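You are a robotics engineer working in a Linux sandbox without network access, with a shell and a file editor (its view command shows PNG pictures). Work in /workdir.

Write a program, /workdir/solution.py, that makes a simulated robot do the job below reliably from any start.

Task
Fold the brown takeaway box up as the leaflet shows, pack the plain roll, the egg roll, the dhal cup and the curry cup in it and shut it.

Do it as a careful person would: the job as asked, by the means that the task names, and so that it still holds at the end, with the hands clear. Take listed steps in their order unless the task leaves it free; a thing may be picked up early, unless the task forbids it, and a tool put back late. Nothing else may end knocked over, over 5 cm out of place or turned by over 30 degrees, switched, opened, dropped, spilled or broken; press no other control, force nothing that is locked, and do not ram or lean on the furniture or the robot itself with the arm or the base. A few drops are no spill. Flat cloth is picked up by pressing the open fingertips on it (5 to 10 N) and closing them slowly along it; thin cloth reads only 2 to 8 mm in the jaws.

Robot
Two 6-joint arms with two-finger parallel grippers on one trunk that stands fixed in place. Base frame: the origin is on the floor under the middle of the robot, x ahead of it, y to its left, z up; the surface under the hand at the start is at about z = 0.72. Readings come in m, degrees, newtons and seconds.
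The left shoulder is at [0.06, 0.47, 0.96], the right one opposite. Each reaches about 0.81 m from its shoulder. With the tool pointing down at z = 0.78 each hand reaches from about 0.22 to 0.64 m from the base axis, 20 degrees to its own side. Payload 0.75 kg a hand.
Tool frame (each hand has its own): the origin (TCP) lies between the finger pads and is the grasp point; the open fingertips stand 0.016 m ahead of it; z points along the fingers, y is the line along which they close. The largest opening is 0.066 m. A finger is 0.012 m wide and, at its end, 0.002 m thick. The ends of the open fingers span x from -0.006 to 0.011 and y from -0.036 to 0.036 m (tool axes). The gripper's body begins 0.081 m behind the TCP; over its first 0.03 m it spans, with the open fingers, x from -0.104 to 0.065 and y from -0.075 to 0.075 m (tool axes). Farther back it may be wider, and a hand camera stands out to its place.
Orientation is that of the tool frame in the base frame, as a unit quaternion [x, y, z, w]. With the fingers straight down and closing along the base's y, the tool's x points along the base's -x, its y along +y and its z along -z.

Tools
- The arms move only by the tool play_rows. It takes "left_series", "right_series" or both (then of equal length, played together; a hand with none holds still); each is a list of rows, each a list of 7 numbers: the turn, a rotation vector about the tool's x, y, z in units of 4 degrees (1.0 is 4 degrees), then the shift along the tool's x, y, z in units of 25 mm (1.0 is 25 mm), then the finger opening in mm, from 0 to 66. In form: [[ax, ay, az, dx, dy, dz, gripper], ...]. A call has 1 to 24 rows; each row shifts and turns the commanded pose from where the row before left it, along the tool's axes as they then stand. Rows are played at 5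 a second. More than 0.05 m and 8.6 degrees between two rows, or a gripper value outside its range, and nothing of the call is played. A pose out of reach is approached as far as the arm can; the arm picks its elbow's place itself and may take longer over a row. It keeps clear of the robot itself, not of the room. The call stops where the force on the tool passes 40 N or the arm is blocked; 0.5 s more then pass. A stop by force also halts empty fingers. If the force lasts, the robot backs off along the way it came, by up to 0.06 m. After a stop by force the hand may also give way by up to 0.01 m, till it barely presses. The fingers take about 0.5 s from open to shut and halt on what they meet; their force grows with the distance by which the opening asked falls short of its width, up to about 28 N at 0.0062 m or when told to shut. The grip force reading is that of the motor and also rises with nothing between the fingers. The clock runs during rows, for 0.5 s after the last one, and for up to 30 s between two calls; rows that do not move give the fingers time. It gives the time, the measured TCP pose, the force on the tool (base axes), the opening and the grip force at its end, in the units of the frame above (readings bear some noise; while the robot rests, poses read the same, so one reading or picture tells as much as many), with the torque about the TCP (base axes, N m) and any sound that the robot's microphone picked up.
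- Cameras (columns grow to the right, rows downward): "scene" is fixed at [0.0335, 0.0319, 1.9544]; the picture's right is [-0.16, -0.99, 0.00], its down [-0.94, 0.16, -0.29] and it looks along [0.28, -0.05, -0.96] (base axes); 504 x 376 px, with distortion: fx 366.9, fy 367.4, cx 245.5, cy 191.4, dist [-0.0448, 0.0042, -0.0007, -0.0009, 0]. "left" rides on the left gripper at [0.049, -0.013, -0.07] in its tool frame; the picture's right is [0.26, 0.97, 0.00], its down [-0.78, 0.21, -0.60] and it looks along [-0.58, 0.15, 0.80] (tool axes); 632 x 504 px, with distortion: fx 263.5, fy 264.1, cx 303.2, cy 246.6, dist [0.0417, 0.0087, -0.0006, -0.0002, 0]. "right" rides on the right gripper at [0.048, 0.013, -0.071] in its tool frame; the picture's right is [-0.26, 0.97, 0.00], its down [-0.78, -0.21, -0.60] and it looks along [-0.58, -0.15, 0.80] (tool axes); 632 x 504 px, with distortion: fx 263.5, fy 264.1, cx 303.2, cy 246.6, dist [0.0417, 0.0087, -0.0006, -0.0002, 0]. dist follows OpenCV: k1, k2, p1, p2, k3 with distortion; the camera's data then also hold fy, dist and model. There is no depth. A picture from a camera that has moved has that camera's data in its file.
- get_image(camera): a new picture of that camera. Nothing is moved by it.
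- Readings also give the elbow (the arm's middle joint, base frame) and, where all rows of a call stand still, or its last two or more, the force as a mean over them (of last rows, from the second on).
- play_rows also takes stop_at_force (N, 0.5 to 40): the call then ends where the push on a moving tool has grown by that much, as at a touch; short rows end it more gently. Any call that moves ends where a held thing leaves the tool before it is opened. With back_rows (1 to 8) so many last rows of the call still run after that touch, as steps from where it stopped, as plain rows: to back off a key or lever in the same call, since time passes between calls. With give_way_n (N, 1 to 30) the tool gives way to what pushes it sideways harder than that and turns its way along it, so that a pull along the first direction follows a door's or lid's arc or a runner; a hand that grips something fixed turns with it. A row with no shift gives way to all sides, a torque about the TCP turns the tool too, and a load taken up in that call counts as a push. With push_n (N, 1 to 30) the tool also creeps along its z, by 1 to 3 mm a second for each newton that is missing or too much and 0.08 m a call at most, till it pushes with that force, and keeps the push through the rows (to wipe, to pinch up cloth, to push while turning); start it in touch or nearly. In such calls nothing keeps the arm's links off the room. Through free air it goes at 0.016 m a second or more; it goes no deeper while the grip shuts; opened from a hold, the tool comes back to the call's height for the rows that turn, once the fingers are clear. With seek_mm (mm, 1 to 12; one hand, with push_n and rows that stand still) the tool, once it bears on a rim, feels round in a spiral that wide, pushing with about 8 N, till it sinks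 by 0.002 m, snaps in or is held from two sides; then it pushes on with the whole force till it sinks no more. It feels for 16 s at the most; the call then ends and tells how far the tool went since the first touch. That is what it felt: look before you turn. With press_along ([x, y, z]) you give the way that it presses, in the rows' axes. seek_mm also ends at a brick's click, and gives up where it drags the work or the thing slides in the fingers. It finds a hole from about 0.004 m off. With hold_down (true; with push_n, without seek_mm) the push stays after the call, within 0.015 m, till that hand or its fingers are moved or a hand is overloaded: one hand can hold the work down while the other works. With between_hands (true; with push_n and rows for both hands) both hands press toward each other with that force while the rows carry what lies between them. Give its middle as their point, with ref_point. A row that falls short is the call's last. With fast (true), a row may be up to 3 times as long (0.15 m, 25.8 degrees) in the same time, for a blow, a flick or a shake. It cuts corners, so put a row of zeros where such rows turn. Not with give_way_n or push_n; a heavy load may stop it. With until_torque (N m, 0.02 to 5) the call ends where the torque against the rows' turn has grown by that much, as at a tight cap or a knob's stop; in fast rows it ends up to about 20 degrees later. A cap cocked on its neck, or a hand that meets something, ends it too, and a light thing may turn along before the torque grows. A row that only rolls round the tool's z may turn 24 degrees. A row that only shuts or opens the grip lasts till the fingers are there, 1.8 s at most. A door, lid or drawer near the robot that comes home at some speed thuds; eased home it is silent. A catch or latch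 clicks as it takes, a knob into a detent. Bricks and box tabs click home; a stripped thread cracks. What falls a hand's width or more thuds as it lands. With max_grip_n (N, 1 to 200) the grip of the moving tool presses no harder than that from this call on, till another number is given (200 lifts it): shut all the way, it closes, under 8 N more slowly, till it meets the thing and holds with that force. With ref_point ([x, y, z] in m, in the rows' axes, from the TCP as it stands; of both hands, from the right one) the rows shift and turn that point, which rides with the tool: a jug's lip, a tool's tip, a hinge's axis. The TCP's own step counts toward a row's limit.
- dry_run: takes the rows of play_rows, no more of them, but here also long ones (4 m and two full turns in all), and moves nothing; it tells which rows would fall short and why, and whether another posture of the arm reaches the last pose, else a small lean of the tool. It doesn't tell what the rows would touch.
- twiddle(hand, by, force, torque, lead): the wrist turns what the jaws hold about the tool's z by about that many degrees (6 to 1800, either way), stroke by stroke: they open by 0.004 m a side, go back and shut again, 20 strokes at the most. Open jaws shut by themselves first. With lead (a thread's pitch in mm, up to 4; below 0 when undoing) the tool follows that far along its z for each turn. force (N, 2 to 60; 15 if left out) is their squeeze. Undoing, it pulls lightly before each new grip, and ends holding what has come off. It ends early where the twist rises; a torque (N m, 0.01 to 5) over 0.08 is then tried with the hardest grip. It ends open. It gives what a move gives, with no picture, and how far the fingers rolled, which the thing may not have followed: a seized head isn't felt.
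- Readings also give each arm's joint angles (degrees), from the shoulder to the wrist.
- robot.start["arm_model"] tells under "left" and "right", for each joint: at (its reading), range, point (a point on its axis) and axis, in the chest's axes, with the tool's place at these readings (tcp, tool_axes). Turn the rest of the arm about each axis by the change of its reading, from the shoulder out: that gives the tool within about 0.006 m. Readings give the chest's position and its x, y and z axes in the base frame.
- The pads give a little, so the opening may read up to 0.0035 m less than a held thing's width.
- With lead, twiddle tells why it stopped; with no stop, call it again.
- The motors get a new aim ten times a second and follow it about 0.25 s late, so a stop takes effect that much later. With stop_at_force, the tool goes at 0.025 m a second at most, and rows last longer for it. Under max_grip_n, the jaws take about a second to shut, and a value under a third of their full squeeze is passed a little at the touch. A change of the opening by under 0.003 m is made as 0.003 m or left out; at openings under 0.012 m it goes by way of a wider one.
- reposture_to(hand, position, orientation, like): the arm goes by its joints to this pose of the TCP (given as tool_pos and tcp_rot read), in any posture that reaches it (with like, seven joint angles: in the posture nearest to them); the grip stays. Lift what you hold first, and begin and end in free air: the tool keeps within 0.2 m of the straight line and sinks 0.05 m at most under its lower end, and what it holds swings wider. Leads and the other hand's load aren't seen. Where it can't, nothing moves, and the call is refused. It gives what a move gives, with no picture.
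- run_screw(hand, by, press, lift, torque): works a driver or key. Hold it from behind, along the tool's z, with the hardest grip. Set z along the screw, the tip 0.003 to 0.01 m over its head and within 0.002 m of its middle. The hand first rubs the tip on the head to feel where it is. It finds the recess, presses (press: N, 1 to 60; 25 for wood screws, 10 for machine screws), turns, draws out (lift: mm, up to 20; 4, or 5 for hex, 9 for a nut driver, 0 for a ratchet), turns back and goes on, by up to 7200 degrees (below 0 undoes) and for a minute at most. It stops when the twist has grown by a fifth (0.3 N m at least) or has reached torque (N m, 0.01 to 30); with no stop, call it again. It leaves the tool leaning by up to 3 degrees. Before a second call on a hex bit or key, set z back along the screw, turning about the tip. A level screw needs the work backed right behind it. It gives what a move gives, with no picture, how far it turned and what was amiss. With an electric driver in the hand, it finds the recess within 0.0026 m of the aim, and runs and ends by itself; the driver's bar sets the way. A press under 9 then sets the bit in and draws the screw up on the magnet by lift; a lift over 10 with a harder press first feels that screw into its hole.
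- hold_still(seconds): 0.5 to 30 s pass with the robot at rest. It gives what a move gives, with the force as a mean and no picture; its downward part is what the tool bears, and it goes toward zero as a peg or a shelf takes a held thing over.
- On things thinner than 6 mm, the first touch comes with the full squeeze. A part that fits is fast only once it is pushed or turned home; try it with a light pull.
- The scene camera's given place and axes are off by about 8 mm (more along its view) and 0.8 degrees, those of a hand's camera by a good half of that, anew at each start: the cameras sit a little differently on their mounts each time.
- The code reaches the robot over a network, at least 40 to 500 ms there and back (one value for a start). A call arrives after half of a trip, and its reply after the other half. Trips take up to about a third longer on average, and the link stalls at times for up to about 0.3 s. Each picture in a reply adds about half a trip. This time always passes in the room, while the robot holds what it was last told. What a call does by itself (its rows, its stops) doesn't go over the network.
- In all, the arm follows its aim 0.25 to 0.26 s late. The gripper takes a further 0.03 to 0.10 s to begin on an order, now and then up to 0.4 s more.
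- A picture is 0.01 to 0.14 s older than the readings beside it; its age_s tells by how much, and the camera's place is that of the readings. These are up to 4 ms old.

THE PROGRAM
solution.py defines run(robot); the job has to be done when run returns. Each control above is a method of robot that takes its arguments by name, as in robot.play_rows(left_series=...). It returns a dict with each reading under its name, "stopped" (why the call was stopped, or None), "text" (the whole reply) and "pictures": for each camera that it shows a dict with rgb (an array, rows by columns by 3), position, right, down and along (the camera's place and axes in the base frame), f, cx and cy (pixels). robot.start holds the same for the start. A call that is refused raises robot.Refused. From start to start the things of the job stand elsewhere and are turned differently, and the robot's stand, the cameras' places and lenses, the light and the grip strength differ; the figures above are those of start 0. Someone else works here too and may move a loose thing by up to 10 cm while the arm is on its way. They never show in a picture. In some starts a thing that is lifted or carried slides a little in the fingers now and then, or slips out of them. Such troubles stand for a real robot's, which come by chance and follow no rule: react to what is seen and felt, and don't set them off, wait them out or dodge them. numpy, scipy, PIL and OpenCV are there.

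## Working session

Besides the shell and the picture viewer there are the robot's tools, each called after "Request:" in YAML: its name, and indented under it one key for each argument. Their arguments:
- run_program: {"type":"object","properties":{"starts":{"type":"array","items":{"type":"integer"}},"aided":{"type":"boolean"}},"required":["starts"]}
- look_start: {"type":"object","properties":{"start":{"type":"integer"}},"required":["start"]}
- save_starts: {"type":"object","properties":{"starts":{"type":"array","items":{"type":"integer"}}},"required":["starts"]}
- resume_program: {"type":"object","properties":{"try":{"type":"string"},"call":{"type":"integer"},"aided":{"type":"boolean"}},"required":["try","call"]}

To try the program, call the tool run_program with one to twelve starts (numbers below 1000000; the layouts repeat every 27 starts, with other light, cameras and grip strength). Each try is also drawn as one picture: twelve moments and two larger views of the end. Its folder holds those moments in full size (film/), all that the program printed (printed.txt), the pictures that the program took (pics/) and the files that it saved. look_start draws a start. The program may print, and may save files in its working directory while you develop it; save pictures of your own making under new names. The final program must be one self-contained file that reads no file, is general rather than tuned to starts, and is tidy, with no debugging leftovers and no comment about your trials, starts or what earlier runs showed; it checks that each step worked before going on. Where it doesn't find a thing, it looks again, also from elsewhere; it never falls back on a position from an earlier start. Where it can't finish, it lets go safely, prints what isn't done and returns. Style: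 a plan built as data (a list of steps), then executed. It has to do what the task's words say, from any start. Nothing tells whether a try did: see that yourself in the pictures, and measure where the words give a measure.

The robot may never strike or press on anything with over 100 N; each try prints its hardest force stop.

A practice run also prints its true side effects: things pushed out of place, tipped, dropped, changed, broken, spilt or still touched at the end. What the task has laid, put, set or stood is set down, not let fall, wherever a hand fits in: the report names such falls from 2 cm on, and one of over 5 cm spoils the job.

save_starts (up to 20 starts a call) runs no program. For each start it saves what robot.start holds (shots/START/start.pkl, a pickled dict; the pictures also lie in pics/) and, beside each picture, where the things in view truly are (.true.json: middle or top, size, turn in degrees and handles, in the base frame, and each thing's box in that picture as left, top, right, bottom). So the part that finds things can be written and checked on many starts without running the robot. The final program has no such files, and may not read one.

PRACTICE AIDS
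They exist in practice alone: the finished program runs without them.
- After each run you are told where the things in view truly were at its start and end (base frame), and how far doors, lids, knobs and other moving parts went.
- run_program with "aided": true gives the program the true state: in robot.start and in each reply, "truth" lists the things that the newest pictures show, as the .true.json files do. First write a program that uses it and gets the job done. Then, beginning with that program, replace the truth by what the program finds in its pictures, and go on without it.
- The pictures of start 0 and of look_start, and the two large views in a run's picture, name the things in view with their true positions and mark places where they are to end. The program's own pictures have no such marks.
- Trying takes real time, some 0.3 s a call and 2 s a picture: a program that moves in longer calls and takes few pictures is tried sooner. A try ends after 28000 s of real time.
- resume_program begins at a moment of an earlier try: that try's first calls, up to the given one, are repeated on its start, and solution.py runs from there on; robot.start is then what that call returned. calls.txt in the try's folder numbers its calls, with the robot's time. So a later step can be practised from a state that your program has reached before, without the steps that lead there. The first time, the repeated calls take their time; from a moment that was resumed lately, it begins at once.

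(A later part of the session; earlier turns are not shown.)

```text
truly, at the start (base frame, m): brown takeaway box middle [0.371, 0.312, 0.721], turned 9.0 degrees; plain roll middle [0.619, 0.075, 0.733], turned 6.0 degrees; brown takeaway box inside top [0.371, 0.314, 0.723], turned 9.0 degrees; egg roll middle [0.47, -0.033, 0.733], turned -77.0 degrees; dhal cup middle [0.456, 0.054, 0.734], turned -112.0 degrees; curry cup middle [0.315, 0.034, 0.734], turned -126.0 degrees; brown takeaway box back wall middle [0.354, 0.419, 0.721], turned to -0.0 degrees (shut 90.0, open 0.0); brown takeaway box left side middle [0.25, 0.293, 0.721], turned to -0.0 degrees (shut 90.0, open 0.0); brown takeaway box front wall middle [0.388, 0.205, 0.721], turned to -0.0 degrees (shut 90.0, open 0.0); brown takeaway box right side middle [0.493, 0.332, 0.721], turned to 0.0 degrees (shut 90.0, open 0.0); brown takeaway box left back ear middle [0.233, 0.399, 0.721], turned to 0.0 degrees (shut 90.0, open 0.0); brown takeaway box wall top middle [0.393, 0.176, 0.721], turned to -0.0 degrees (shut 90.0, open 0.0); brown takeaway box left front ear middle [0.267, 0.187, 0.721], turned to -0.0 degrees (shut 90.0, open 0.0); brown takeaway box right back ear middle [0.476, 0.438, 0.721], turned to 0.0 degrees (shut 90.0, open 0.0); brown takeaway box inner wall middle [0.398, 0.147, 0.721], turned to -0.0 degrees (shut 90.0, open 0.0); brown takeaway box right front ear middle [0.51, 0.226, 0.721], turned to -0.0 degrees (shut 90.0, open 0.0)
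truly, at the end (base frame, m): blue tub lid middle [0.395, 0.76, 0.736], turned 0.0 degrees; peg holder middle [0.202, 0.785, 0.729], turned -90.0 degrees; folded orange t-shirt middle [0.469, -0.272, 0.749], turned -89.0 degrees; folded orange t-shirt middle [0.476, -0.269, 0.729], turned -91.0 degrees; brown takeaway box back wall middle [0.416, 0.24, 0.748], turned to 87.8 degrees (shut 90.0, open 0.0)
truly, parts that move: brown takeaway box back wall turns from 90 (shut) to 0 (open) degrees: -0 at the start, -1.9 to 90.5 on the way, 87.8 at the end; brown takeaway box left side turns from 90 (shut) to 0 (open) degrees: -0 at the start, -0 to 137.8 on the way, 89.7 at the end; brown takeaway box front wall turns from 90 (shut) to 0 (open) degrees: -0 at the start, -0 to 90.6 on the way, 89.5 at the end; brown takeaway box right side turns from 90 (shut) to 0 (open) degrees: 0 at the start, 0 to 141 on the way, 89.7 at the end; brown takeaway box left back ear turns from 90 (shut) to 0 (open) degrees: 0 at the start, -6.5 to 147.4 on the way, 89.8 at the end; brown takeaway box wall top turns from 90 (shut) to 0 (open) degrees: -0 at the start, -0 to 98.1 on the way, 81.9 at the end; brown takeaway box left front ear turns from 90 (shut) to 0 (open) degrees: -0 at the start, -6.5 to 131.5 on the way, 89.6 at the end; brown takeaway box right back ear turns from 90 (shut) to 0 (open) degrees: 0 at the start, -13.1 to 152.6 on the way, 89.8 at the end
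The box is folded, packed and shut.

start 55: the program ran to its end; ended at 648 s after 285 calls; force stops 0; side effects: none; picture: runs/080_start55/film.png
truly, at the start (base frame, m): brown takeaway box middle [0.39, 0.238, 0.721], turned 34.0 degrees; plain roll middle [0.454, -0.042, 0.733], turned -96.0 degrees; brown takeaway box inside top [0.389, 0.239, 0.723], turned 34.0 degrees; egg roll middle [0.567, -0.149, 0.733], turned -89.0 degrees; dhal cup middle [0.319, -0.037, 0.734], turned -106.0 degrees; curry cup middle [0.285, -0.127, 0.734], turned -118.0 degrees; brown takeaway box back wall middle [0.33, 0.328, 0.721], turned to -0.0 degrees (shut 90.0, open 0.0); brown takeaway box front wall middle [0.45, 0.148, 0.721], turned to -0.0 degrees (shut 90.0, open 0.0); brown takeaway box right side middle [0.493, 0.306, 0.721], turned to -0.0 degrees (shut 90.0, open 0.0); brown takeaway box left side middle [0.288, 0.17, 0.721], turned to 0.0 degrees (shut 90.0, open 0.0); brown takeaway box wall top middle [0.467, 0.123, 0.721], turned to -0.0 degrees (shut 90.0, open 0.0); brown takeaway box right back ear middle [0.433, 0.396, 0.721], turned to 0.0 degrees (shut 90.0, open 0.0); brown takeaway box left back ear middle [0.228, 0.259, 0.721], turned to 0.0 degrees (shut 90.0, open 0.0); brown takeaway box right front ear middle [0.552, 0.217, 0.721], turned to -0.0 degrees (shut 90.0, open 0.0); brown takeaway box left front ear middle [0.348, 0.08, 0.721], turned to -0.0 degrees (shut 90.0, open 0.0); brown takeaway box inner wall middle [0.483, 0.099, 0.721], turned to -0.0 degrees (shut 90.0, open 0.0)
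truly, at the end (base frame, m): brown takeaway box middle [0.285, 0.152, 0.734], turned 57.0 degrees; plain roll middle [0.455, -0.045, 0.733], turned -93.0 degrees; brown takeaway box inside top [0.283, 0.153, 0.735], turned 57.0 degrees; egg roll middle [0.567, -0.149, 0.733], turned -89.0 degrees; dhal cup middle [0.314, -0.062, 0.734], turned -107.0 degrees; curry cup middle [0.285, -0.127, 0.734], turned -118.0 degrees; brown takeaway box right side middle [0.332, 0.236, 0.775], turned to 80.5 degrees (shut 90.0, open 0.0); brown takeaway box right front ear middle [0.418, 0.176, 0.798], turned to -1.3 degrees (shut 90.0, open 0.0); brown takeaway box front wall middle [0.371, 0.092, 0.758], turned to 0.0 degrees (shut 90.0, open 0.0); brown takeaway box right back ear middle [0.247, 0.297, 0.751], turned to -1.3 degrees (shut 90.0, open 0.0); brown takeaway box wall top middle [0.395, 0.075, 0.765], turned to 0.0 degrees (shut 90.0, open 0.0); brown takeaway box inner wall middle [0.418, 0.059, 0.771], turned to -0.0 degrees (shut 90.0, open 0.0); brown takeaway box back wall middle [0.198, 0.213, 0.71], turned to -0.5 degrees (shut 90.0, open 0.0); brown takeaway box left side middle [0.218, 0.05, 0.716], turned to 0.0 degrees (shut 90.0, open 0.0); brown takeaway box left front ear middle [0.304, -0.01, 0.738], turned to -2.5 degrees (shut 90.0, open 0.0); brown takeaway box right lid wing middle [0.175, 0.366, 0.701], turned to 0.6 degrees (shut 90.0, open 0.0)
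truly, parts that move: brown takeaway box back wall turns from 90 (shut) to 0 (open) degrees: -0 at the start, -0.5 to 0.1 on the way, -0.5 at the end; brown takeaway box front wall turns from 90 (shut) to 0 (open) degrees: -0 at the start, -0 to 0.3 on the way, 0 at the end; brown takeaway box right side turns from 90 (shut) to 0 (open) degrees: -0 at the start, -0 to 139.2 on the way, 80.5 at the end; brown takeaway box left side turns from 90 (shut) to 0 (open) degrees: 0 at the start, 0 to 0 on the way, 0 at the end; brown takeaway box wall top turns from 90 (shut) to 0 (open) degrees: -0 at the start, -0 to 0.1 on the way, 0 at the end; brown takeaway box right back ear turns from 90 (shut) to 0 (open) degrees: 0 at the start, -9.3 to 0 on the way, -1.3 at the end; brown takeaway box left back ear turns from 90 (shut) to 0 (open) degrees: 0 at the start, 0 to 0 on the way, -0 at the end; brown takeaway box right front ear turns from 90 (shut) to 0 (open) degrees: -0 at the start, -9.3 to 0.1 on the way, -1.3 at the end
fold a side up: the right side does not stay up
fold a side up: the box does not show as it should
set the blank square: the box does not show as it should
set the blank square: the box does not show as it should
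set the blank square: the box does not show as it should
set the blank square: the box does not show as it should
Not done: set the blank square; fold the right side up; fold the left side up; set the blank square; fold the right front ear in; fold the left front ear in; fold the right back ear in; fold the left back ear in; check the front ears; set the box square; fold the front wall up; bring the box near the right arm; fold the wall top and the inner wall over; check the back ears; set the box square; fold the right lid wing up; move the box away from the left shoulder; fold the left lid wing up; fold the lid flap up; set the box square; fold the back wall up; look for the food; pack the plain roll; pack the egg roll; pack the dhal cup; pack the curry cup; bring the box near the right arm; shut the lid

start 56: the program ran to its end; ended at 1934 s after 771 calls; force stops 0; side effects: none; picture: runs/080_start56/film.png
truly, at the start (base frame, m): brown takeaway box middle [0.425, 0.294, 0.721], turned -15.0 degrees; plain roll middle [0.527, 0.008, 0.733], turned -86.0 degrees; brown takeaway box inside top [0.425, 0.296, 0.723], turned -15.0 degrees; egg roll middle [0.525, -0.091, 0.733], turned -77.0 degrees; dhal cup middle [0.389, -0.043, 0.734], turned -53.0 degrees; curry cup middle [0.303, -0.014, 0.734], turned 124.0 degrees; brown takeaway box front wall middle [0.397, 0.19, 0.721], turned to -0.0 degrees (shut 90.0, open 0.0); brown takeaway box wall top middle [0.389, 0.161, 0.721], turned to -0.0 degrees (shut 90.0, open 0.0); brown takeaway box left side middle [0.306, 0.326, 0.721], turned to 0.0 degrees (shut 90.0, open 0.0); brown takeaway box left front ear middle [0.278, 0.222, 0.721], turned to -0.0 degrees (shut 90.0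, open 0.0); brown takeaway box inner wall middle [0.382, 0.133, 0.721], turned to -0.0 degrees (shut 90.0, open 0.0); brown takeaway box right side middle [0.544, 0.263, 0.721], turned to 0.0 degrees (shut 90.0, open 0.0); brown takeaway box back wall middle [0.453, 0.399, 0.721], turned to -0.0 degrees (shut 90.0, open 0.0); brown takeaway box right front ear middle [0.516, 0.159, 0.721], turned to -0.0 degrees (shut 90.0, open 0.0); brown takeaway box left back ear middle [0.334, 0.43, 0.721], turned to 0.0 degrees (shut 90.0, open 0.0); brown takeaway box right back ear middle [0.572, 0.367, 0.721], turned to 0.0 degrees (shut 90.0, open 0.0)
truly, at the end (base frame, m): brown takeaway box middle [0.473, 0.115, 0.721], turned -14.0 degrees; plain roll middle [0.52, 0.088, 0.736], turned -15.0 degrees; brown takeaway box inside top [0.473, 0.117, 0.723], turned -14.0 degrees; egg roll middle [0.414, 0.116, 0.736], turned -17.0 degrees; dhal cup middle [0.46, 0.087, 0.737], turned 179.0 degrees; curry cup middle [0.476, 0.154, 0.737], turned -11.0 degrees; brown takeaway box wall top middle [0.454, 0.039, 0.775], turned to 83.0 degrees (shut 90.0, open 0.0); brown takeaway box inner wall middle [0.455, 0.042, 0.749], turned to 96.2 degrees (shut 90.0, open 0.0); brown takeaway box front wall middle [0.453, 0.036, 0.748], turned to 89.5 degrees (shut 90.0, open 0.0); brown takeaway box left front ear middle [0.388, 0.055, 0.749], turned to 89.6 degrees (shut 90.0, open 0.0); brown takeaway box lid flap middle [0.49, 0.182, 0.924], turned to 46.2 degrees (shut 90.0, open 0.0); brown takeaway box left side middle [0.379, 0.138, 0.748], turned to 89.0 degrees (shut 90.0, open 0.0); brown takeaway box left lid wing middle [0.403, 0.216, 0.836], turned to 87.8 degrees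 (shut 90.0, open 0.0); brown takeaway box lid middle [0.498, 0.214, 0.837], turned to 51.8 degrees (shut 90.0, open 0.0); brown takeaway box right side middle [0.567, 0.091, 0.748], turned to 89.0 degrees (shut 90.0, open 0.0); brown takeaway box right lid wing middle [0.583, 0.171, 0.836], turned to 87.8 degrees (shut 90.0, open 0.0)
truly, parts that move: brown takeaway box front wall turns from 90 (shut) to 0 (open) degrees: -0 at the start, -0 to 90.7 on the way, 89.5 at the end; brown takeaway box wall top turns from 90 (shut) to 0 (open) degrees: -0 at the start, -0 to 98.4 on the way, 83 at the end; brown takeaway box left side turns from 90 (shut) to 0 (open) degrees: 0 at the start, 0 to 139.9 on the way, 89 at the end; brown takeaway box left front ear turns from 90 (shut) to 0 (open) degrees: -0 at the start, -11 to 151 on the way, 89.6 at the end; brown takeaway box inner wall turns from 90 (shut) to 0 (open) degrees: -0 at the start, -0 to 108.7 on the way, 96.2 at the end; brown takeaway box right side turns from 90 (shut) to 0 (open) degrees: 0 at the start, 0 to 139.6 on the way, 89 at the end; brown takeaway box back wall turns from 90 (shut) to 0 (open) degrees: -0 at the start, -1.9 to 90.6 on the way, 86.3 at the end; brown takeaway box right front ear turns from 90 (shut) to 0 (open) degrees: -0 at the start, -9.7 to 147.1 on the way, 89.6 at the end
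shut the lid: the lid has sprung open
shut the lid: the lid has sprung open
shut the lid: the lid has sprung open
shut the lid: the lid has sprung open
Not done: shut the lid

start 57: the program ran to its end; ended at 1600 s after 658 calls; force stops 0; side effects: none; picture: runs/080_start57/film.png
truly, at the start (base frame, m): brown takeaway box middle [0.391, 0.299, 0.721], turned -34.0 degrees; plain roll middle [0.515, 0.049, 0.733], turned -90.0 degrees; brown takeaway box inside top [0.392, 0.3, 0.723], turned -34.0 degrees; egg roll middle [0.511, -0.027, 0.733], turned -85.0 degrees; dhal cup middle [0.399, 0.055, 0.734], turned -37.0 degrees; curry cup middle [0.317, 0.047, 0.734], turned -74.0 degrees; brown takeaway box left side middle [0.289, 0.367, 0.721], turned to 0.0 degrees (shut 90.0, open 0.0); brown takeaway box back wall middle [0.452, 0.389, 0.721], turned to -0.0 degrees (shut 90.0, open 0.0); brown takeaway box left back ear middle [0.349, 0.457, 0.721], turned to 0.0 degrees (shut 90.0, open 0.0); brown takeaway box front wall middle [0.331, 0.209, 0.721], turned to -0.0 degrees (shut 90.0, open 0.0); brown takeaway box left front ear middle [0.229, 0.278, 0.721], turned to -0.0 degrees (shut 90.0, open 0.0); brown takeaway box wall top middle [0.314, 0.184, 0.721], turned to -0.0 degrees (shut 90.0, open 0.0); brown takeaway box right side middle [0.494, 0.23, 0.721], turned to 0.0 degrees (shut 90.0, open 0.0); brown takeaway box lid middle [0.509, 0.474, 0.721], turned to 0.0 degrees (shut 90.0, open 0.0); brown takeaway box right back ear middle [0.554, 0.319, 0.721], turned to 0.0 degrees (shut 90.0, open 0.0); brown takeaway box left lid wing middle [0.418, 0.539, 0.721], turned to 0.0 degrees (shut 90.0, open 0.0)
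truly, at the end (base frame, m): yellow day tag middle [0.202, 0.743, 0.748], turned -90.0 degrees; blue tub lid middle [0.395, 0.76, 0.736], turned 0.0 degrees; peg holder middle [0.202, 0.785, 0.729], turned -90.0 degrees; folded orange t-shirt middle [0.469, -0.272, 0.749], turned -89.0 degrees; folded orange t-shirt middle [0.476, -0.269, 0.729], turned -91.0 degrees; brown takeaway box back wall middle [0.415, 0.248, 0.748], turned to 87.8 degrees (shut 90.0, open 0.0)
truly, parts that move: brown takeaway box left side turns from 90 (shut) to 0 (open) degrees: 0 at the start, 0 to 141.2 on the way, 89.7 at the end; brown takeaway box back wall turns from 90 (shut) to 0 (open) degrees: -0 at the start, -2 to 90.5 on the way, 87.8 at the end; brown takeaway box left back ear turns from 90 (shut) to 0 (open) degrees: 0 at the start, -13.6 to 148 on the way, 89.5 at the end; brown takeaway box front wall turns from 90 (shut) to 0 (open) degrees: -0 at the start, -0 to 90.6 on the way, 89.5 at the end; brown takeaway box left front ear turns from 90 (shut) to 0 (open) degrees: -0 at the start, -13.6 to 148.5 on the way, 89.6 at the end; brown takeaway box wall top turns from 90 (shut) to 0 (open) degrees: -0 at the start, -0 to 98.3 on the way, 81.6 at the end; brown takeaway box right side turns from 90 (shut) to 0 (open) degrees: 0 at the start, 0 to 138.8 on the way, 89.7 at the end; brown takeaway box lid turns from 90 (shut) to 0 (open) degrees: 0 at the start, -0.9 to 94.6 on the way, 94.6 at the end
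The box is folded, packed and shut.

start 58: the program ran to its end; ended at 1676 s after 690 calls; force stops 0; side effects: none; picture: runs/080_start58/film.png
truly, at the start (base frame, m): brown takeaway box middle [0.427, 0.208, 0.721], turned 36.0 degrees; plain roll middle [0.584, -0.023, 0.733], turned -11.0 degrees; brown takeaway box inside top [0.426, 0.209, 0.723], turned 36.0 degrees; egg roll middle [0.47, -0.137, 0.733], turned -94.0 degrees; dhal cup middle [0.397, -0.042, 0.734], turned -129.0 degrees; curry cup middle [0.335, -0.124, 0.734], turned 81.0 degrees; brown takeaway box left side middle [0.327, 0.135, 0.721], turned to 0.0 degrees (shut 90.0, open 0.0); brown takeaway box left front ear middle [0.391, 0.049, 0.721], turned to -0.0 degrees (shut 90.0, open 0.0); brown takeaway box left back ear middle [0.264, 0.222, 0.721], turned to 0.0 degrees (shut 90.0, open 0.0); brown takeaway box front wall middle [0.49, 0.12, 0.721], turned to -0.0 degrees (shut 90.0, open 0.0); brown takeaway box back wall middle [0.363, 0.295, 0.721], turned to -0.0 degrees (shut 90.0, open 0.0); brown takeaway box wall top middle [0.508, 0.096, 0.721], turned to -0.0 degrees (shut 90.0, open 0.0); brown takeaway box inner wall middle [0.525, 0.073, 0.721], turned to -0.0 degrees (shut 90.0, open 0.0); brown takeaway box left lid wing middle [0.209, 0.315, 0.721], turned to 0.0 degrees (shut 90.0, open 0.0); folded orange t-shirt middle [0.469, -0.372, 0.749], turned -89.0 degrees; brown takeaway box lid middle [0.302, 0.379, 0.721], turned to -0.0 degrees (shut 90.0, open 0.0)
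truly, at the end (base frame, m): yellow day tag middle [0.202, 0.643, 0.748], turned -90.0 degrees; blue tub lid middle [0.395, 0.66, 0.736], turned 0.0 degrees; peg holder middle [0.202, 0.685, 0.729], turned -90.0 degrees; folded orange t-shirt middle [0.469, -0.372, 0.749], turned -89.0 degrees; folded orange t-shirt middle [0.476, -0.369, 0.729], turned -91.0 degrees; long divider middle [0.271, 0.91, 0.743], turned -90.0 degrees; brown takeaway box back wall middle [0.415, 0.245, 0.748], turned to 87.8 degrees (shut 90.0, open 0.0); divider rack middle [0.235, 0.91, 0.729], turned -90.0 degrees
truly, parts that move: brown takeaway box left side turns from 90 (shut) to 0 (open) degrees: 0 at the start, 0 to 143.3 on the way, 89.7 at the end; brown takeaway box left front ear turns from 90 (shut) to 0 (open) degrees: -0 at the start, -19.7 to 150.7 on the way, 89.6 at the end; brown takeaway box left back ear turns from 90 (shut) to 0 (open) degrees: 0 at the start, -19.7 to 150.1 on the way, 89.7 at the end; brown takeaway box front wall turns from 90 (shut) to 0 (open) degrees: -0 at the start, -0 to 90.6 on the way, 89.5 at the end; brown takeaway box back wall turns from 90 (shut) to 0 (open) degrees: -0 at the start, -1.9 to 90.5 on the way, 87.8 at the end; brown takeaway box wall top turns from 90 (shut) to 0 (open) degrees: -0 at the start, -0 to 97.5 on the way, 81.7 at the end; brown takeaway box inner wall turns from 90 (shut) to 0 (open) degrees: -0 at the start, -0 to 109.5 on the way, 97.4 at the end; brown takeaway box left lid wing turns from 90 (shut) to 0 (open) degrees: 0 at the start, 0 to 160.7 on the way, 93.9 at the end
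The box is folded, packed and shut.

start 59: the program ran to its end; ended at 136 s after 72 calls; force stops 0; side effects: none; picture: runs/080_start59/film.png
truly, at the start (base frame, m): brown takeaway box middle [0.526, 0.331, 0.721], turned -7.0 degrees; plain roll middle [0.381, 0.043, 0.733], turned 172.0 degrees; brown takeaway box inside top [0.526, 0.333, 0.723], turned -7.0 degrees; egg roll middle [0.604, 0.055, 0.733], turned -106.0 degrees; dhal cup middle [0.467, 0.05, 0.734], turned -167.0 degrees; curry cup middle [0.51, -0.032, 0.734], turned 65.0 degrees; brown takeaway box left side middle [0.404, 0.345, 0.721], turned to 0.0 degrees (shut 90.0, open 0.0); brown takeaway box left back ear middle [0.417, 0.452, 0.721], turned to 0.0 degrees (shut 90.0, open 0.0); brown takeaway box left front ear middle [0.391, 0.239, 0.721], turned to -0.0 degrees (shut 90.0, open 0.0); brown takeaway box back wall middle [0.539, 0.438, 0.721], turned to -0.0 degrees (shut 90.0, open 0.0); brown takeaway box front wall middle [0.513, 0.223, 0.721], turned to -0.0 degrees (shut 90.0, open 0.0); folded orange t-shirt middle [0.519, -0.272, 0.749], turned -89.0 degrees; brown takeaway box left lid wing middle [0.44, 0.557, 0.721], turned to 0.0 degrees (shut 90.0, open 0.0); brown takeaway box wall top middle [0.51, 0.194, 0.721], turned to -0.0 degrees (shut 90.0, open 0.0); brown takeaway box inner wall middle [0.506, 0.165, 0.721], turned to -0.0 degrees (shut 90.0, open 0.0); folded orange t-shirt middle [0.526, -0.269, 0.729], turned -91.0 degrees
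truly, at the end (base frame, m): brown takeaway box middle [0.526, 0.331, 0.721], turned -7.0 degrees; plain roll middle [0.381, 0.043, 0.733], turned 172.0 degrees; brown takeaway box inside top [0.526, 0.333, 0.723], turned -7.0 degrees; egg roll middle [0.604, 0.055, 0.733], turned -106.0 degrees; dhal cup middle [0.467, 0.05, 0.734], turned -167.0 degrees; curry cup middle [0.51, -0.032, 0.734], turned 65.0 degrees; brown takeaway box left side middle [0.404, 0.345, 0.721], turned to 0.0 degrees (shut 90.0, open 0.0); brown takeaway box left back ear middle [0.417, 0.452, 0.721], turned to 0.0 degrees (shut 90.0, open 0.0); brown takeaway box back wall middle [0.539, 0.438, 0.721], turned to -0.0 degrees (shut 90.0, open 0.0); brown takeaway box left front ear middle [0.391, 0.239, 0.721], turned to -0.0 degrees (shut 90.0, open 0.0); brown takeaway box front wall middle [0.513, 0.223, 0.721], turned to -0.0 degrees (shut 90.0, open 0.0); brown takeaway box wall top middle [0.51, 0.194, 0.721], turned to -0.0 degrees (shut 90.0, open 0.0); brown takeaway box right side middle [0.648, 0.316, 0.721], turned to 0.0 degrees (shut 90.0, open 0.0); brown takeaway box left lid wing middle [0.44, 0.557, 0.721], turned to 0.0 degrees (shut 90.0, open 0.0); brown takeaway box lid middle [0.551, 0.541, 0.721], turned to 0.0 degrees (shut 90.0, open 0.0); brown takeaway box right back ear middle [0.661, 0.423, 0.721], turned to 0.0 degrees (shut 90.0, open 0.0)
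truly, parts that move: brown takeaway box left side turns from 90 (shut) to 0 (open) degrees: 0 at the start, 0 to 0 on the way, 0 at the end; brown takeaway box left back ear turns from 90 (shut) to 0 (open) degrees: 0 at the start, 0 to 0 on the way, 0 at the end; brown takeaway box left front ear turns from 90 (shut) to 0 (open) degrees: -0 at the start, -0 to -0 on the way, -0 at the end; brown takeaway box back wall turns from 90 (shut) to 0 (open) degrees: -0 at the start, -0 to -0 on the way, -0 at the end; brown takeaway box front wall turns from 90 (shut) to 0 (open) degrees: -0 at the start, -0 to -0 on the way, -0 at the end; brown takeaway box left lid wing turns from 90 (shut) to 0 (open) degrees: 0 at the start, 0 to 0 on the way, 0 at the end; brown takeaway box wall top turns from 90 (shut) to 0 (open) degrees: -0 at the start, -0 to -0 on the way, -0 at the end; brown takeaway box inner wall turns from 90 (shut) to 0 (open) degrees: -0 at the start, -0 to -0 on the way, -0 at the end
look over the table: the box does not show as it should
look over the table: the box does not show as it should
look over the table: the box does not show as it should
look over the table: the box does not show as it should
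Not done: look over the table; fold a side up; set the blank square; fold the right side up; fold the left side up; set the blank square; fold the right front ear in; fold the left front ear in; fold the right back ear in; fold the left back ear in; check the front ears; set the box square; fold the front wall up; bring the box near the right arm; fold the wall top and the inner wall over; check the back ears; set the box square; fold the right lid wing up; move the box away from the left shoulder; fold the left lid wing up; fold the lid flap up; set the box square; fold the back wall up; look for the food; pack the plain roll; pack the egg roll; pack the dhal cup; pack the curry cup; bring the box near the right arm; shut the lid

start 60: the program ran to its end; ended at 1618 s after 689 calls; force stops 0; side effects: none; picture: runs/080_start60/film.png
truly, at the start (base frame, m): brown takeaway box middle [0.476, 0.202, 0.721], turned -4.0 degrees; plain roll middle [0.585, -0.045, 0.733], turned -97.0 degrees; brown takeaway box inside top [0.476, 0.204, 0.723], turned -4.0 degrees; egg roll middle [0.526, -0.149, 0.733], turned -81.0 degrees; dhal cup middle [0.331, -0.113, 0.734], turned -54.0 degrees; curry cup middle [0.468, -0.061, 0.734], turned 3.0 degrees; brown takeaway box inner wall middle [0.464, 0.035, 0.721], turned to -0.0 degrees (shut 90.0, open 0.0); brown takeaway box left front ear middle [0.346, 0.104, 0.721], turned to -0.0 degrees (shut 90.0, open 0.0); brown takeaway box wall top middle [0.466, 0.064, 0.721], turned to -0.0 degrees (shut 90.0, open 0.0); brown takeaway box left side middle [0.353, 0.211, 0.721], turned to 0.0 degrees (shut 90.0, open 0.0); brown takeaway box front wall middle [0.468, 0.094, 0.721], turned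 to -0.0 degrees (shut 90.0, open 0.0); brown takeaway box left back ear middle [0.361, 0.318, 0.721], turned to 0.0 degrees (shut 90.0, open 0.0); brown takeaway box right front ear middle [0.591, 0.086, 0.721], turned to -0.0 degrees (shut 90.0, open 0.0); brown takeaway box back wall middle [0.484, 0.31, 0.721], turned to -0.0 degrees (shut 90.0, open 0.0); folded orange t-shirt middle [0.519, -0.372, 0.749], turned -89.0 degrees; folded orange t-shirt middle [0.526, -0.369, 0.729], turned -91.0 degrees
truly, at the end (base frame, m): yellow day tag middle [0.252, 0.643, 0.748], turned -90.0 degrees; peg holder middle [0.252, 0.685, 0.729], turned -90.0 degrees; blue tub lid middle [0.445, 0.66, 0.736], turned 0.0 degrees; folded orange t-shirt middle [0.519, -0.372, 0.749], turned -89.0 degrees; folded orange t-shirt middle [0.526, -0.369, 0.729], turned -91.0 degrees; long divider middle [0.321, 0.91, 0.743], turned -90.0 degrees; brown takeaway box back wall middle [0.416, 0.242, 0.748], turned to 87.8 degrees (shut 90.0, open 0.0); divider rack middle [0.285, 0.91, 0.729], turned -90.0 degrees
truly, parts that move: brown takeaway box inner wall turns from 90 (shut) to 0 (open) degrees: -0 at the start, -0 to 108.6 on the way, 96.9 at the end; brown takeaway box left front ear turns from 90 (shut) to 0 (open) degrees: -0 at the start, -13.3 to 151.2 on the way, 89.6 at the end; brown takeaway box wall top turns from 90 (shut) to 0 (open) degrees: -0 at the start, -0 to 98.3 on the way, 82.3 at the end; brown takeaway box left side turns from 90 (shut) to 0 (open) degrees: 0 at the start, 0 to 140.9 on the way, 89.7 at the end; brown takeaway box front wall turns from 90 (shut) to 0 (open) degrees: -0 at the start, -0 to 90.6 on the way, 89.5 at the end; brown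 takeaway box left back ear turns from 90 (shut) to 0 (open) degrees: 0 at the start, -13.3 to 145 on the way, 89.8 at the end; brown takeaway box right front ear turns from 90 (shut) to 0 (open) degrees: -0 at the start, -9.2 to 148.2 on the way, 89.7 at the end; brown takeaway box back wall turns from 90 (shut) to 0 (open) degrees: -0 at the start, -1.3 to 90.5 on the way, 87.8 at the end
fold the back wall up: the box does not show as it should
The box is folded, packed and shut.

start 61: the program ran to its end; ended at 1198 s after 509 calls; force stops 0; side effects: db lid was pushed out of place; picture: runs/080_start61/film.png
truly, at the start (base frame, m): brown takeaway box middle [0.409, 0.204, 0.721], turned 17.0 degrees; plain roll middle [0.56, -0.072, 0.733], turned -88.0 degrees; brown takeaway box inside top [0.408, 0.205, 0.723], turned 17.0 degrees; egg roll middle [0.506, -0.141, 0.733], turned 101.0 degrees; dhal cup middle [0.391, -0.068, 0.734], turned 39.0 degrees; curry cup middle [0.297, -0.099, 0.734], turned -3.0 degrees; brown takeaway box left side middle [0.291, 0.168, 0.721], turned to 0.0 degrees (shut 90.0, open 0.0); brown takeaway box inner wall middle [0.458, 0.043, 0.721], turned to -0.0 degrees (shut 90.0, open 0.0); brown takeaway box front wall middle [0.44, 0.1, 0.721], turned to -0.0 degrees (shut 90.0, open 0.0); brown takeaway box back wall middle [0.377, 0.307, 0.721], turned to -0.0 degrees (shut 90.0, open 0.0); brown takeaway box left front ear middle [0.322, 0.065, 0.721], turned to -0.0 degrees (shut 90.0, open 0.0); brown takeaway box wall top middle [0.449, 0.072, 0.721], turned to -0.0 degrees (shut 90.0, open 0.0); brown takeaway box left back ear middle [0.259, 0.27, 0.721], turned to 0.0 degrees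 (shut 90.0, open 0.0); brown takeaway box right side middle [0.526, 0.24, 0.721], turned to 0.0 degrees (shut 90.0, open 0.0); brown takeaway box right front ear middle [0.558, 0.137, 0.721], turned to -0.0 degrees (shut 90.0, open 0.0); brown takeaway box right back ear middle [0.495, 0.343, 0.721], turned to 0.0 degrees (shut 90.0, open 0.0)
truly, at the end (base frame, m): brown takeaway box middle [0.463, 0.344, 0.722], turned -3.0 degrees; plain roll middle [0.56, -0.072, 0.733], turned -88.0 degrees; brown takeaway box inside top [0.463, 0.346, 0.723], turned -3.0 degrees; egg roll middle [0.506, -0.141, 0.733], turned 101.0 degrees; dhal cup middle [0.391, -0.068, 0.734], turned 39.0 degrees; curry cup middle [0.297, -0.099, 0.734], turned -3.0 degrees; brown takeaway box lid flap middle [0.478, 0.653, 0.721], turned to -0.0 degrees (shut 90.0, open 0.0); blue tub lid middle [0.41, 0.722, 0.738], turned 1.0 degrees; brown takeaway box lid middle [0.473, 0.555, 0.721], turned to 0.0 degrees (shut 90.0, open 0.0); brown takeaway box right lid wing middle [0.563, 0.554, 0.742], turned to 97.2 degrees (shut 90.0, open 0.0); brown takeaway box left lid wing middle [0.384, 0.562, 0.742], turned to 97.4 degrees (shut 90.0, open 0.0); brown takeaway box back wall middle [0.468, 0.452, 0.722], turned to -0.0 degrees (shut 90.0, open 0.0); brown takeaway box right back ear middle [0.535, 0.42, 0.749], turned to 88.7 degrees (shut 90.0, open 0.0); brown takeaway box left back ear middle [0.399, 0.428, 0.749], turned to 83.7 degrees (shut 90.0, open 0.0); leaflet middle [0.659, 0.91, 0.841], turned -90.0 degrees; yellow day tag middle [0.202, 0.643, 0.748], turned -90.0 degrees
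truly, parts that move: brown takeaway box left side turns from 90 (shut) to 0 (open) degrees: 0 at the start, 0 to 140.8 on the way, 88.8 at the end; brown takeaway box inner wall turns from 90 (shut) to 0 (open) degrees: -0 at the start, -0.1 to 109.2 on the way, 97.6 at the end; brown takeaway box front wall turns from 90 (shut) to 0 (open) degrees: -0 at the start, -0 to 90.7 on the way, 89.5 at the end; brown takeaway box back wall turns from 90 (shut) to 0 (open) degrees: -0 at the start, -2 to 2.5 on the way, -0 at the end; brown takeaway box left front ear turns from 90 (shut) to 0 (open) degrees: -0 at the start, -13.1 to 149.6 on the way, 89.6 at the end; brown takeaway box wall top turns from 90 (shut) to 0 (open) degrees: -0 at the start, -0 to 97.5 on the way, 81.5 at the end; brown takeaway box left back ear turns from 90 (shut) to 0 (open) degrees: 0 at the start, -13.1 to 144.2 on the way, 83.7 at the end; brown takeaway box right side turns from 90 (shut) to 0 (open) degrees: 0 at the start, 0 to 137.3 on the way, 88.8 at the end
fold the lid flap up: the box does not show as it should
fold the lid flap up: the box does not show as it should
fold the lid flap up: the box does not show as it should
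fold the lid flap up: the box does not show as it should
Not done: fold the lid flap up; set the box square; fold the back wall up; look for the food; pack the plain roll; pack the egg roll; pack the dhal cup; pack the curry cup; bring the box near the right arm; shut the lid

start 62: the program ran to its end; ended at 1683 s after 690 calls; force stops 0; side effects: none; picture: runs/080_start62/film.png
truly, at the start (base frame, m): brown takeaway box middle [0.436, 0.219, 0.721], turned 13.0 degrees; plain roll middle [0.485, -0.013, 0.733], turned -80.0 degrees; brown takeaway box inside top [0.436, 0.221, 0.723], turned 13.0 degrees; egg roll middle [0.507, -0.093, 0.733], turned -79.0 degrees; dhal cup middle [0.301, -0.094, 0.734], turned 24.0 degrees; curry cup middle [0.292, -0.009, 0.734], turned -63.0 degrees; brown takeaway box left side middle [0.316, 0.191, 0.721], turned to 0.0 degrees (shut 90.0, open 0.0); brown takeaway box left front ear middle [0.341, 0.087, 0.721], turned to -0.0 degrees (shut 90.0, open 0.0); brown takeaway box front wall middle [0.461, 0.114, 0.721], turned to -0.0 degrees (shut 90.0, open 0.0); brown takeaway box left back ear middle [0.292, 0.296, 0.721], turned to 0.0 degrees (shut 90.0, open 0.0); brown takeaway box back wall middle [0.411, 0.325, 0.721], turned to -0.0 degrees (shut 90.0, open 0.0); brown takeaway box wall top middle [0.468, 0.085, 0.721], turned to -0.0 degrees (shut 90.0, open 0.0); brown takeaway box inner wall middle [0.475, 0.056, 0.721], turned to -0.0 degrees (shut 90.0, open 0.0); brown takeaway box right side middle [0.556, 0.248, 0.721], turned to 0.0 degrees (shut 90.0, open 0.0); brown takeaway box right front ear middle [0.581, 0.143, 0.721], turned to -0.0 degrees (shut 90.0, open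 0.0); brown takeaway box right back ear middle [0.531, 0.352, 0.721], turned to 0.0 degrees (shut 90.0, open 0.0)
truly, at the end (base frame, m): blue tub lid middle [0.395, 0.71, 0.736], turned 0.0 degrees; yellow day tag middle [0.202, 0.693, 0.748], turned -90.0 degrees; peg holder middle [0.202, 0.735, 0.729], turned -90.0 degrees; folded orange t-shirt middle [0.469, -0.322, 0.749], turned -89.0 degrees; folded orange t-shirt middle [0.476, -0.319, 0.729], turned -91.0 degrees; brown takeaway box back wall middle [0.421, 0.241, 0.748], turned to 87.8 degrees (shut 90.0, open 0.0)
truly, parts that move: brown takeaway box left side turns from 90 (shut) to 0 (open) degrees: 0 at the start, 0 to 140.8 on the way, 89.7 at the end; brown takeaway box left front ear turns from 90 (shut) to 0 (open) degrees: -0 at the start, -12.7 to 151.4 on the way, 89.6 at the end; brown takeaway box front wall turns from 90 (shut) to 0 (open) degrees: -0 at the start, -0 to 90.6 on the way, 89.5 at the end; brown takeaway box left back ear turns from 90 (shut) to 0 (open) degrees: 0 at the start, -12.7 to 146.7 on the way, 89.8 at the end; brown takeaway box back wall turns from 90 (shut) to 0 (open) degrees: -0 at the start, -1.9 to 90.5 on the way, 87.8 at the end; brown takeaway box wall top turns from 90 (shut) to 0 (open) degrees: -0 at the start, -0 to 97.9 on the way, 82.1 at the end; brown takeaway box inner wall turns from 90 (shut) to 0 (open) degrees: -0 at the start, -0 to 108.8 on the way, 97 at the end; brown takeaway box right side turns from 90 (shut) to 0 (open) degrees: 0 at the start, 0 to 138.9 on the way, 88.9 at the end
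The box is folded, packed and shut.
```

```bash
cd /workdir && md5sum solution.py && ls runs/080_start59 && ls runs/080_start59/pics | head -80 && cat devrig.py && cat pics.py && head -c 1500 runs/080_start59/calls.txt
```

```text
7c370f5c03a34bb089320528a0c3c7a3  solution.py
calls.txt
film
film.png
pics
printed.txt
solution.py
000_left.json
000_left.png
000_right.json
000_right.png
000_scene.json
000_scene.png
002_left.json
002_left.png
005_right.json
005_right.png
006_scene.json
006_scene.png
010_right.json
010_right.png
012_right.json
012_right.png
015_right.json
015_right.png
020_left.json
020_left.png
025_scene.json
025_scene.png
026_left.json
026_left.png
027_right.json
027_right.png
028_scene.json
028_scene.png
032_right.json
032_right.png
035_right.json
035_right.png
037_right.json
037_right.png
042_left.json
042_left.png
047_scene.json
047_scene.png
048_left.json
048_left.png
049_right.json
049_right.png
050_scene.json
050_scene.png
054_right.json
054_right.png
057_right.json
057_right.png
059_right.json
059_right.png
064_left.json
064_left.png
069_scene.json
069_scene.png
070_left.json
070_left.png
071_right.json
071_right.png
072_scene.json
072_scene.png
076_right.json
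076_right.png
078_right.json
078_right.png
081_right.json
081_right.png
086_left.json
086_left.png


# ================================================================ development wrapper
import pickle, builtins, copy, traceback, sys as _sys, time as _time
def print(*a, **k):
    with open('out.txt', 'a') as f: builtins.print(*a, file=f, **k)
np.set_printoptions(precision=4, suppress=True, linewidth=200)
BOXN = 'brown takeaway box'
def short(n): return ''.join(w[0] for w in n.split()).upper() if n != 'lid' else 'lid'
def ints(v, s=1): return ','.join('%d' % round(x * s) for x in v)
class Spy:
    """Logs every call; keeps the newest truth of each thing."""
    def __init__(s, robot):
        s.r = robot; s.start = robot.start; s.Refused = robot.Refused; s.log = []; s.truth = {}; s.fresh = set(); s.rig = None; s.step = 0; s.shown = {}; s.pending = None; s.take(robot.start)
    def take(s, r):
        s.fresh = set()
        for t in r.get('truth') or []: s.truth[t['name']] = t; s.fresh.add(t['name'])
    def flush(s):
        if s.log and s.log[-1]['kind'] != 'old' and 'state' not in s.log[-1]: s.log[-1]['state'] = s.state()
        if s.pending:
            e, s.pending, rig = s.pending, None, s.rig; out = ''
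            Bi = inverse(rig.belief.box())
            for h in HANDS:
                if h + '_series' in e['kw']:
                    out += f" {h[0]} {ints(apply(Bi @ rig.tool(h), TIP), 1000)} e{ints(Bi[:3, :3] @ rig.miss(h), 1000)} F{ints(Bi[:3, :3] @ rig.force(h))} w{1000 * rig.width(h):.1f}/{rig.reading[h + '_gripper_force']:.0f}"
            if e['kind'] != 'pic': print(f"#{len(s.log)} {e['tag']}{out} |{s.tstate()}", *e['extra'])
    def __getattr__(s, name):
        def call(**kw):
            s.flush()
            f = _sys._getframe(1); tags = []
            while f.f_code.co_name not in ('stepper', 'run', 'test', '<module>'):
                if not (isinstance(f.f_locals.get('self'), Rig) and f.f_code.co_name not in ('travel', 'park')): tags.append(f.f_code.co_name)
                last = f; f = f.f_back
            r = getattr(s.r, name)(**kw); s.take(r)
            e = dict(kind=name, kw=kw, r={k: v for k, v in r.items() if k != 'pictures'}, tag='<'.join(tags[:2]), step=s.step, extra=[])
            if name == 'get_image':
                c = kw['camera']; e.update(kind='pic', cam=c, pic=r['pictures'][c], q=None if c == 'scene' else s.rig.joints(c), before=copy.deepcopy(vars(s.rig.belief)), fits=[])
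            else:
                e['extra'] = ['>> ' + l[:110] for l in r['text'].split('\n') if not l.startswith(('left_', 'right_', 'chest', 't:', 'stop', 'left joints', 'right joints'))] + (['>> ' + r['stopped'][:110]] if r['stopped'] else [])
            s.log.append(e); s.pending = e; return r
        return call
    def state(s):
        d = {k: v for k, v in vars(s.rig).items() if k not in ('robot', 'belief')}
        d['reading'] = {k: v for k, v in d['reading'].items() if k not in ('pictures', 'truth', 'arm_model')}
        return pickle.dumps((d, vars(s.rig.belief), s.truth))
    def ang(s, n): return s.truth.get(BOXN + ' ' + n, {}).get('now', np.nan)
    def tstate(s):
        out = ''
        for k, t in sorted(s.truth.items()):
            v = np.array([t['now']]) if 'now' in t and k.startswith(BOXN) else np.r_[np.array(t['centre']) * 1000, t['yaw'], t['tilt']] if k == BOXN or k in FOOD else None
            if v is not None and np.abs(v - s.shown.get(k, 0)).max() > 1.9:
                s.shown[k] = v; out += f" {short(k[19:]) if 'now' in t else 'box' if k == BOXN else short(k)}={ints(v if len(v) == 1 or v[4] else v[:4] if k in FOOD else v[[0, 1, 3]])}"
        return out
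_see_box, _fit, _see_food, _run = Belief.see_box, Sight.fit, see_food, run
def _fit2(self, *a):
    m = _fit(self, *a)
    if a[0] == (10, 6, 3, 3) and m - 0.02 * (SPY.match >= 0) > SPY.match: SPY.match = m - 0.02 * (SPY.match >= 0); SPY.sight = self
    return m
def _see_box2(w, camera, picture, q, reach, least):
    moved = [k for k in CREASES if w.doubt(k) > UNSURE]; SPY.match = -1; before = copy.deepcopy(vars(w)); ok = _see_box(w, camera, picture, q, reach, least); t = SPY.truth.get(BOXN); x = SPY.sight.x; A = w.angles(x); B = w.box(x)
    SPY.log[-1].get('fits', []).append((before, moved, reach))
    print(f"#{len(SPY.log)} LOOK {camera[0]} m{SPY.match:.2f}{'' if ok else ' BAD'} at {ints(B[:2, 3], 1000)},{yaw_of(B):.0f}", *([f"err {ints(B[:2, 3] - t['centre'][:2], 1000)},{yaw_of(B) - t['yaw']:.1f}"] if t else []),
          *[f'{short(k)}={v:.0f}({SPY.ang(k):.0f}){chr(63) * int(ok and w.doubt(k) > 4)}' for k, v in A.items() if k in moved or (abs(v - SPY.ang(k)) > 3.5 and BOXN + ' ' + k in SPY.fresh)])
    return ok
_find_food = find_food
def find_food(picture, eye, name, *a):
    T, m = _find_food(picture, eye, name, *a); t = SPY.truth.get(name)
    print(f"#{len(SPY.log)} FOOD {name} m{m:.2f} at {ints(T[:2, 3], 1000)},{yaw_of(T):.0f}", *([f"err {ints(T[:2, 3] - t['centre'][:2], 1000)},{((yaw_of(T) - t['yaw'] + 90) % 180 - 90) * ('roll' in name):.0f}"] if t else []))
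    return T, m
Belief.see_box, Sight.fit = _see_box2, _fit2
_Rig = Rig
class Rig(_Rig):
    def __init__(self, spy):
        if 'RESUME' in globals():
            d, b, truth = pickle.loads(RESUME); spy.truth = {**truth, **spy.truth}
            self.tints = {}; vars(self).update(d); self.robot = spy; self.belief = Belief(); vars(self.belief).update(b); self.belief.angles()['inner wall'] > 85 and self.belief.lock(LOCKED); spy.log = [dict(kind='old')] * RESUME_AT
        else: _Rig.__init__(self, spy)
        spy.rig = self
class Enough(Exception): pass
def run(robot):
    global SPY, PLAN
    SPY = Spy(robot); t0 = _time.time(); count = {}
    def wrap(k, title, action):
        def stepper(rig, *a):
            SPY.flush(); SPY.step = k; count[k] = count.get(k, 0) + 1
            if k > globals().get('LAST', 99) or count[k] > globals().get('TRIES', 99): raise Enough
            print(f'== {k} {title} (after #{len(SPY.log)}, {_time.time() - t0:.0f}s)')
            try: return action(rig, *a)
            except Trouble:
                SPY.flush()
                if count[k] >= globals().get('TRIES', 99): print('!!', traceback.format_exc().split('\n')[-2]); raise Enough
                raise
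        return stepper
    PLAN = [(t, wrap(k, t, f), *a) for k, (t, f, *a) in enumerate(PLAN) if k >= globals().get('FIRST', 0)]
    try: test(Rig(SPY)) if 'test' in globals() else _run(SPY)
    except Enough: pass
    except Exception: print(traceback.format_exc())
    SPY.flush(); print(f'== end (after #{len(SPY.log)}, {_time.time() - t0:.0f}s)', ' '.join(f'{short(k)}={SPY.ang(k):.0f}' for k in CREASES))
    for k, e in enumerate(SPY.log[:-1]):
        if e['kind'] == 'pic' and SPY.log[k + 1]['kind'] == 'pic' and 0: e.pop('state', None)
    pickle.dump(SPY.log, open('log.pkl', 'wb'))
"""pics.py run_dir cols scale n1 n2 ... : montage of logged pictures (rotated upright), optional crop via CROP env"""
import sys,os,glob,pickle,cv2,numpy as np
d=sys.argv[1]
if d=='last': d=max(glob.glob('/workdir/runs/*'),key=os.path.getmtime)
elif not os.path.exists(d): r,_,s=d.partition('/'); d=sorted(glob.glob(f'/workdir/runs/{int(r):03d}_start{s or chr(42)}'))[0]
log=pickle.load(open(d+'/log.pkl','rb')); cols=int(sys.argv[2]); sc=float(sys.argv[3])
ns=[int(a) for a in sys.argv[4:]] or [k+1 for k,e in enumerate(log) if e['kind']=='pic']
ims=[]
for n in ns:
    e=log[n-1]; im=e['pic']['rgb'][:,:,::-1]
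    if 'CROP' in os.environ: x0,y0,x1,y1=map(int,os.environ['CROP'].split(',')); im=im[y0:y1,x0:x1]
    if e['cam']!='scene': im=cv2.rotate(im,cv2.ROTATE_180)
    im=cv2.resize(np.ascontiguousarray(im),None,fx=sc,fy=sc,interpolation=cv2.INTER_CUBIC if sc>1 else cv2.INTER_AREA)
    cv2.putText(im,f"{n} {e['cam'][0]} {e['tag']}",(3,14),0,0.5,(0,255,255),1); ims.append(im)
h=max(i.shape[0] for i in ims); w=max(i.shape[1] for i in ims); M=np.zeros((-(-len(ims)//cols)*h,cols*w,3),np.uint8)
for k,i in enumerate(ims): M[k//cols*h:k//cols*h+i.shape[0],k%cols*w:k%cols*w+i.shape[1]]=i
cv2.imwrite('/workdir/v/a.png',M)
1 2.4 s play_rows
2 2.6 s get_image
3 7.7 s play_rows
4 7.9 s get_image
5 8.3 s get_image
6 14.8 s play_rows
7 15.7 s play_rows
8 15.9 s get_image
9 19.5 s play_rows
10 19.7 s get_image
11 22.4 s play_rows
12 22.6 s get_image
13 28.7 s play_rows
14 30.4 s play_rows
15 32.7 s play_rows
16 32.8 s get_image
17 34.9 s play_rows
18 36.2 s play_rows
19 38.7 s play_rows
20 38.9 s get_image
21 40.1 s get_image
22 40.5 s get_image
23 40.8 s get_image
24 47.2 s play_rows
25 48.5 s play_rows
26 48.7 s get_image
27 52.3 s play_rows
28 52.5 s get_image
29 55.2 s play_rows
30 55.4 s get_image
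31 61.4 s play_rows
32 63.1 s play_rows
33 65.6 s play_rows
34 65.8 s get_image
35 67.8 s play_rows
36 69.1 s play_rows
37 71.7 s play_rows
38 71.8 s get_image
39 73.1 s get_image
40 73.5 s get_image
41 73.9 s get_image
42 80.5 s play_rows
43 82.0 s play_rows
44 82.2 s get_image
45 85.8 s play_rows
46 86.0 s get_image
47 88.8 s play_rows
48 89.0 s get_image
49 95.0 s play_rows
50 96.7 s play_rows
51 99.2 s play_rows
52 99.4 s get_image
53 101.5 s play_rows
54 102.8 s play_rows
55 105.3 s play_rows
56 105.4 s get_image
57 106.6 s get_image
58 107.0 s get_image
59 107.3 s get_image
60 113.9 s play_rows
61 115.2 s play_rows
62 115.4 s get_image
63 119.0 s play_rows
64 119.2 s get_image
65 121.9 s play_rows
66 122.1 s get_image
67 128.0 s play_rows
68 129.7 s play_rows
69 132.2 s play_rows
70 132.4 s get_image
71 134.5 s play_rows
72 135.8 s play_rows
```

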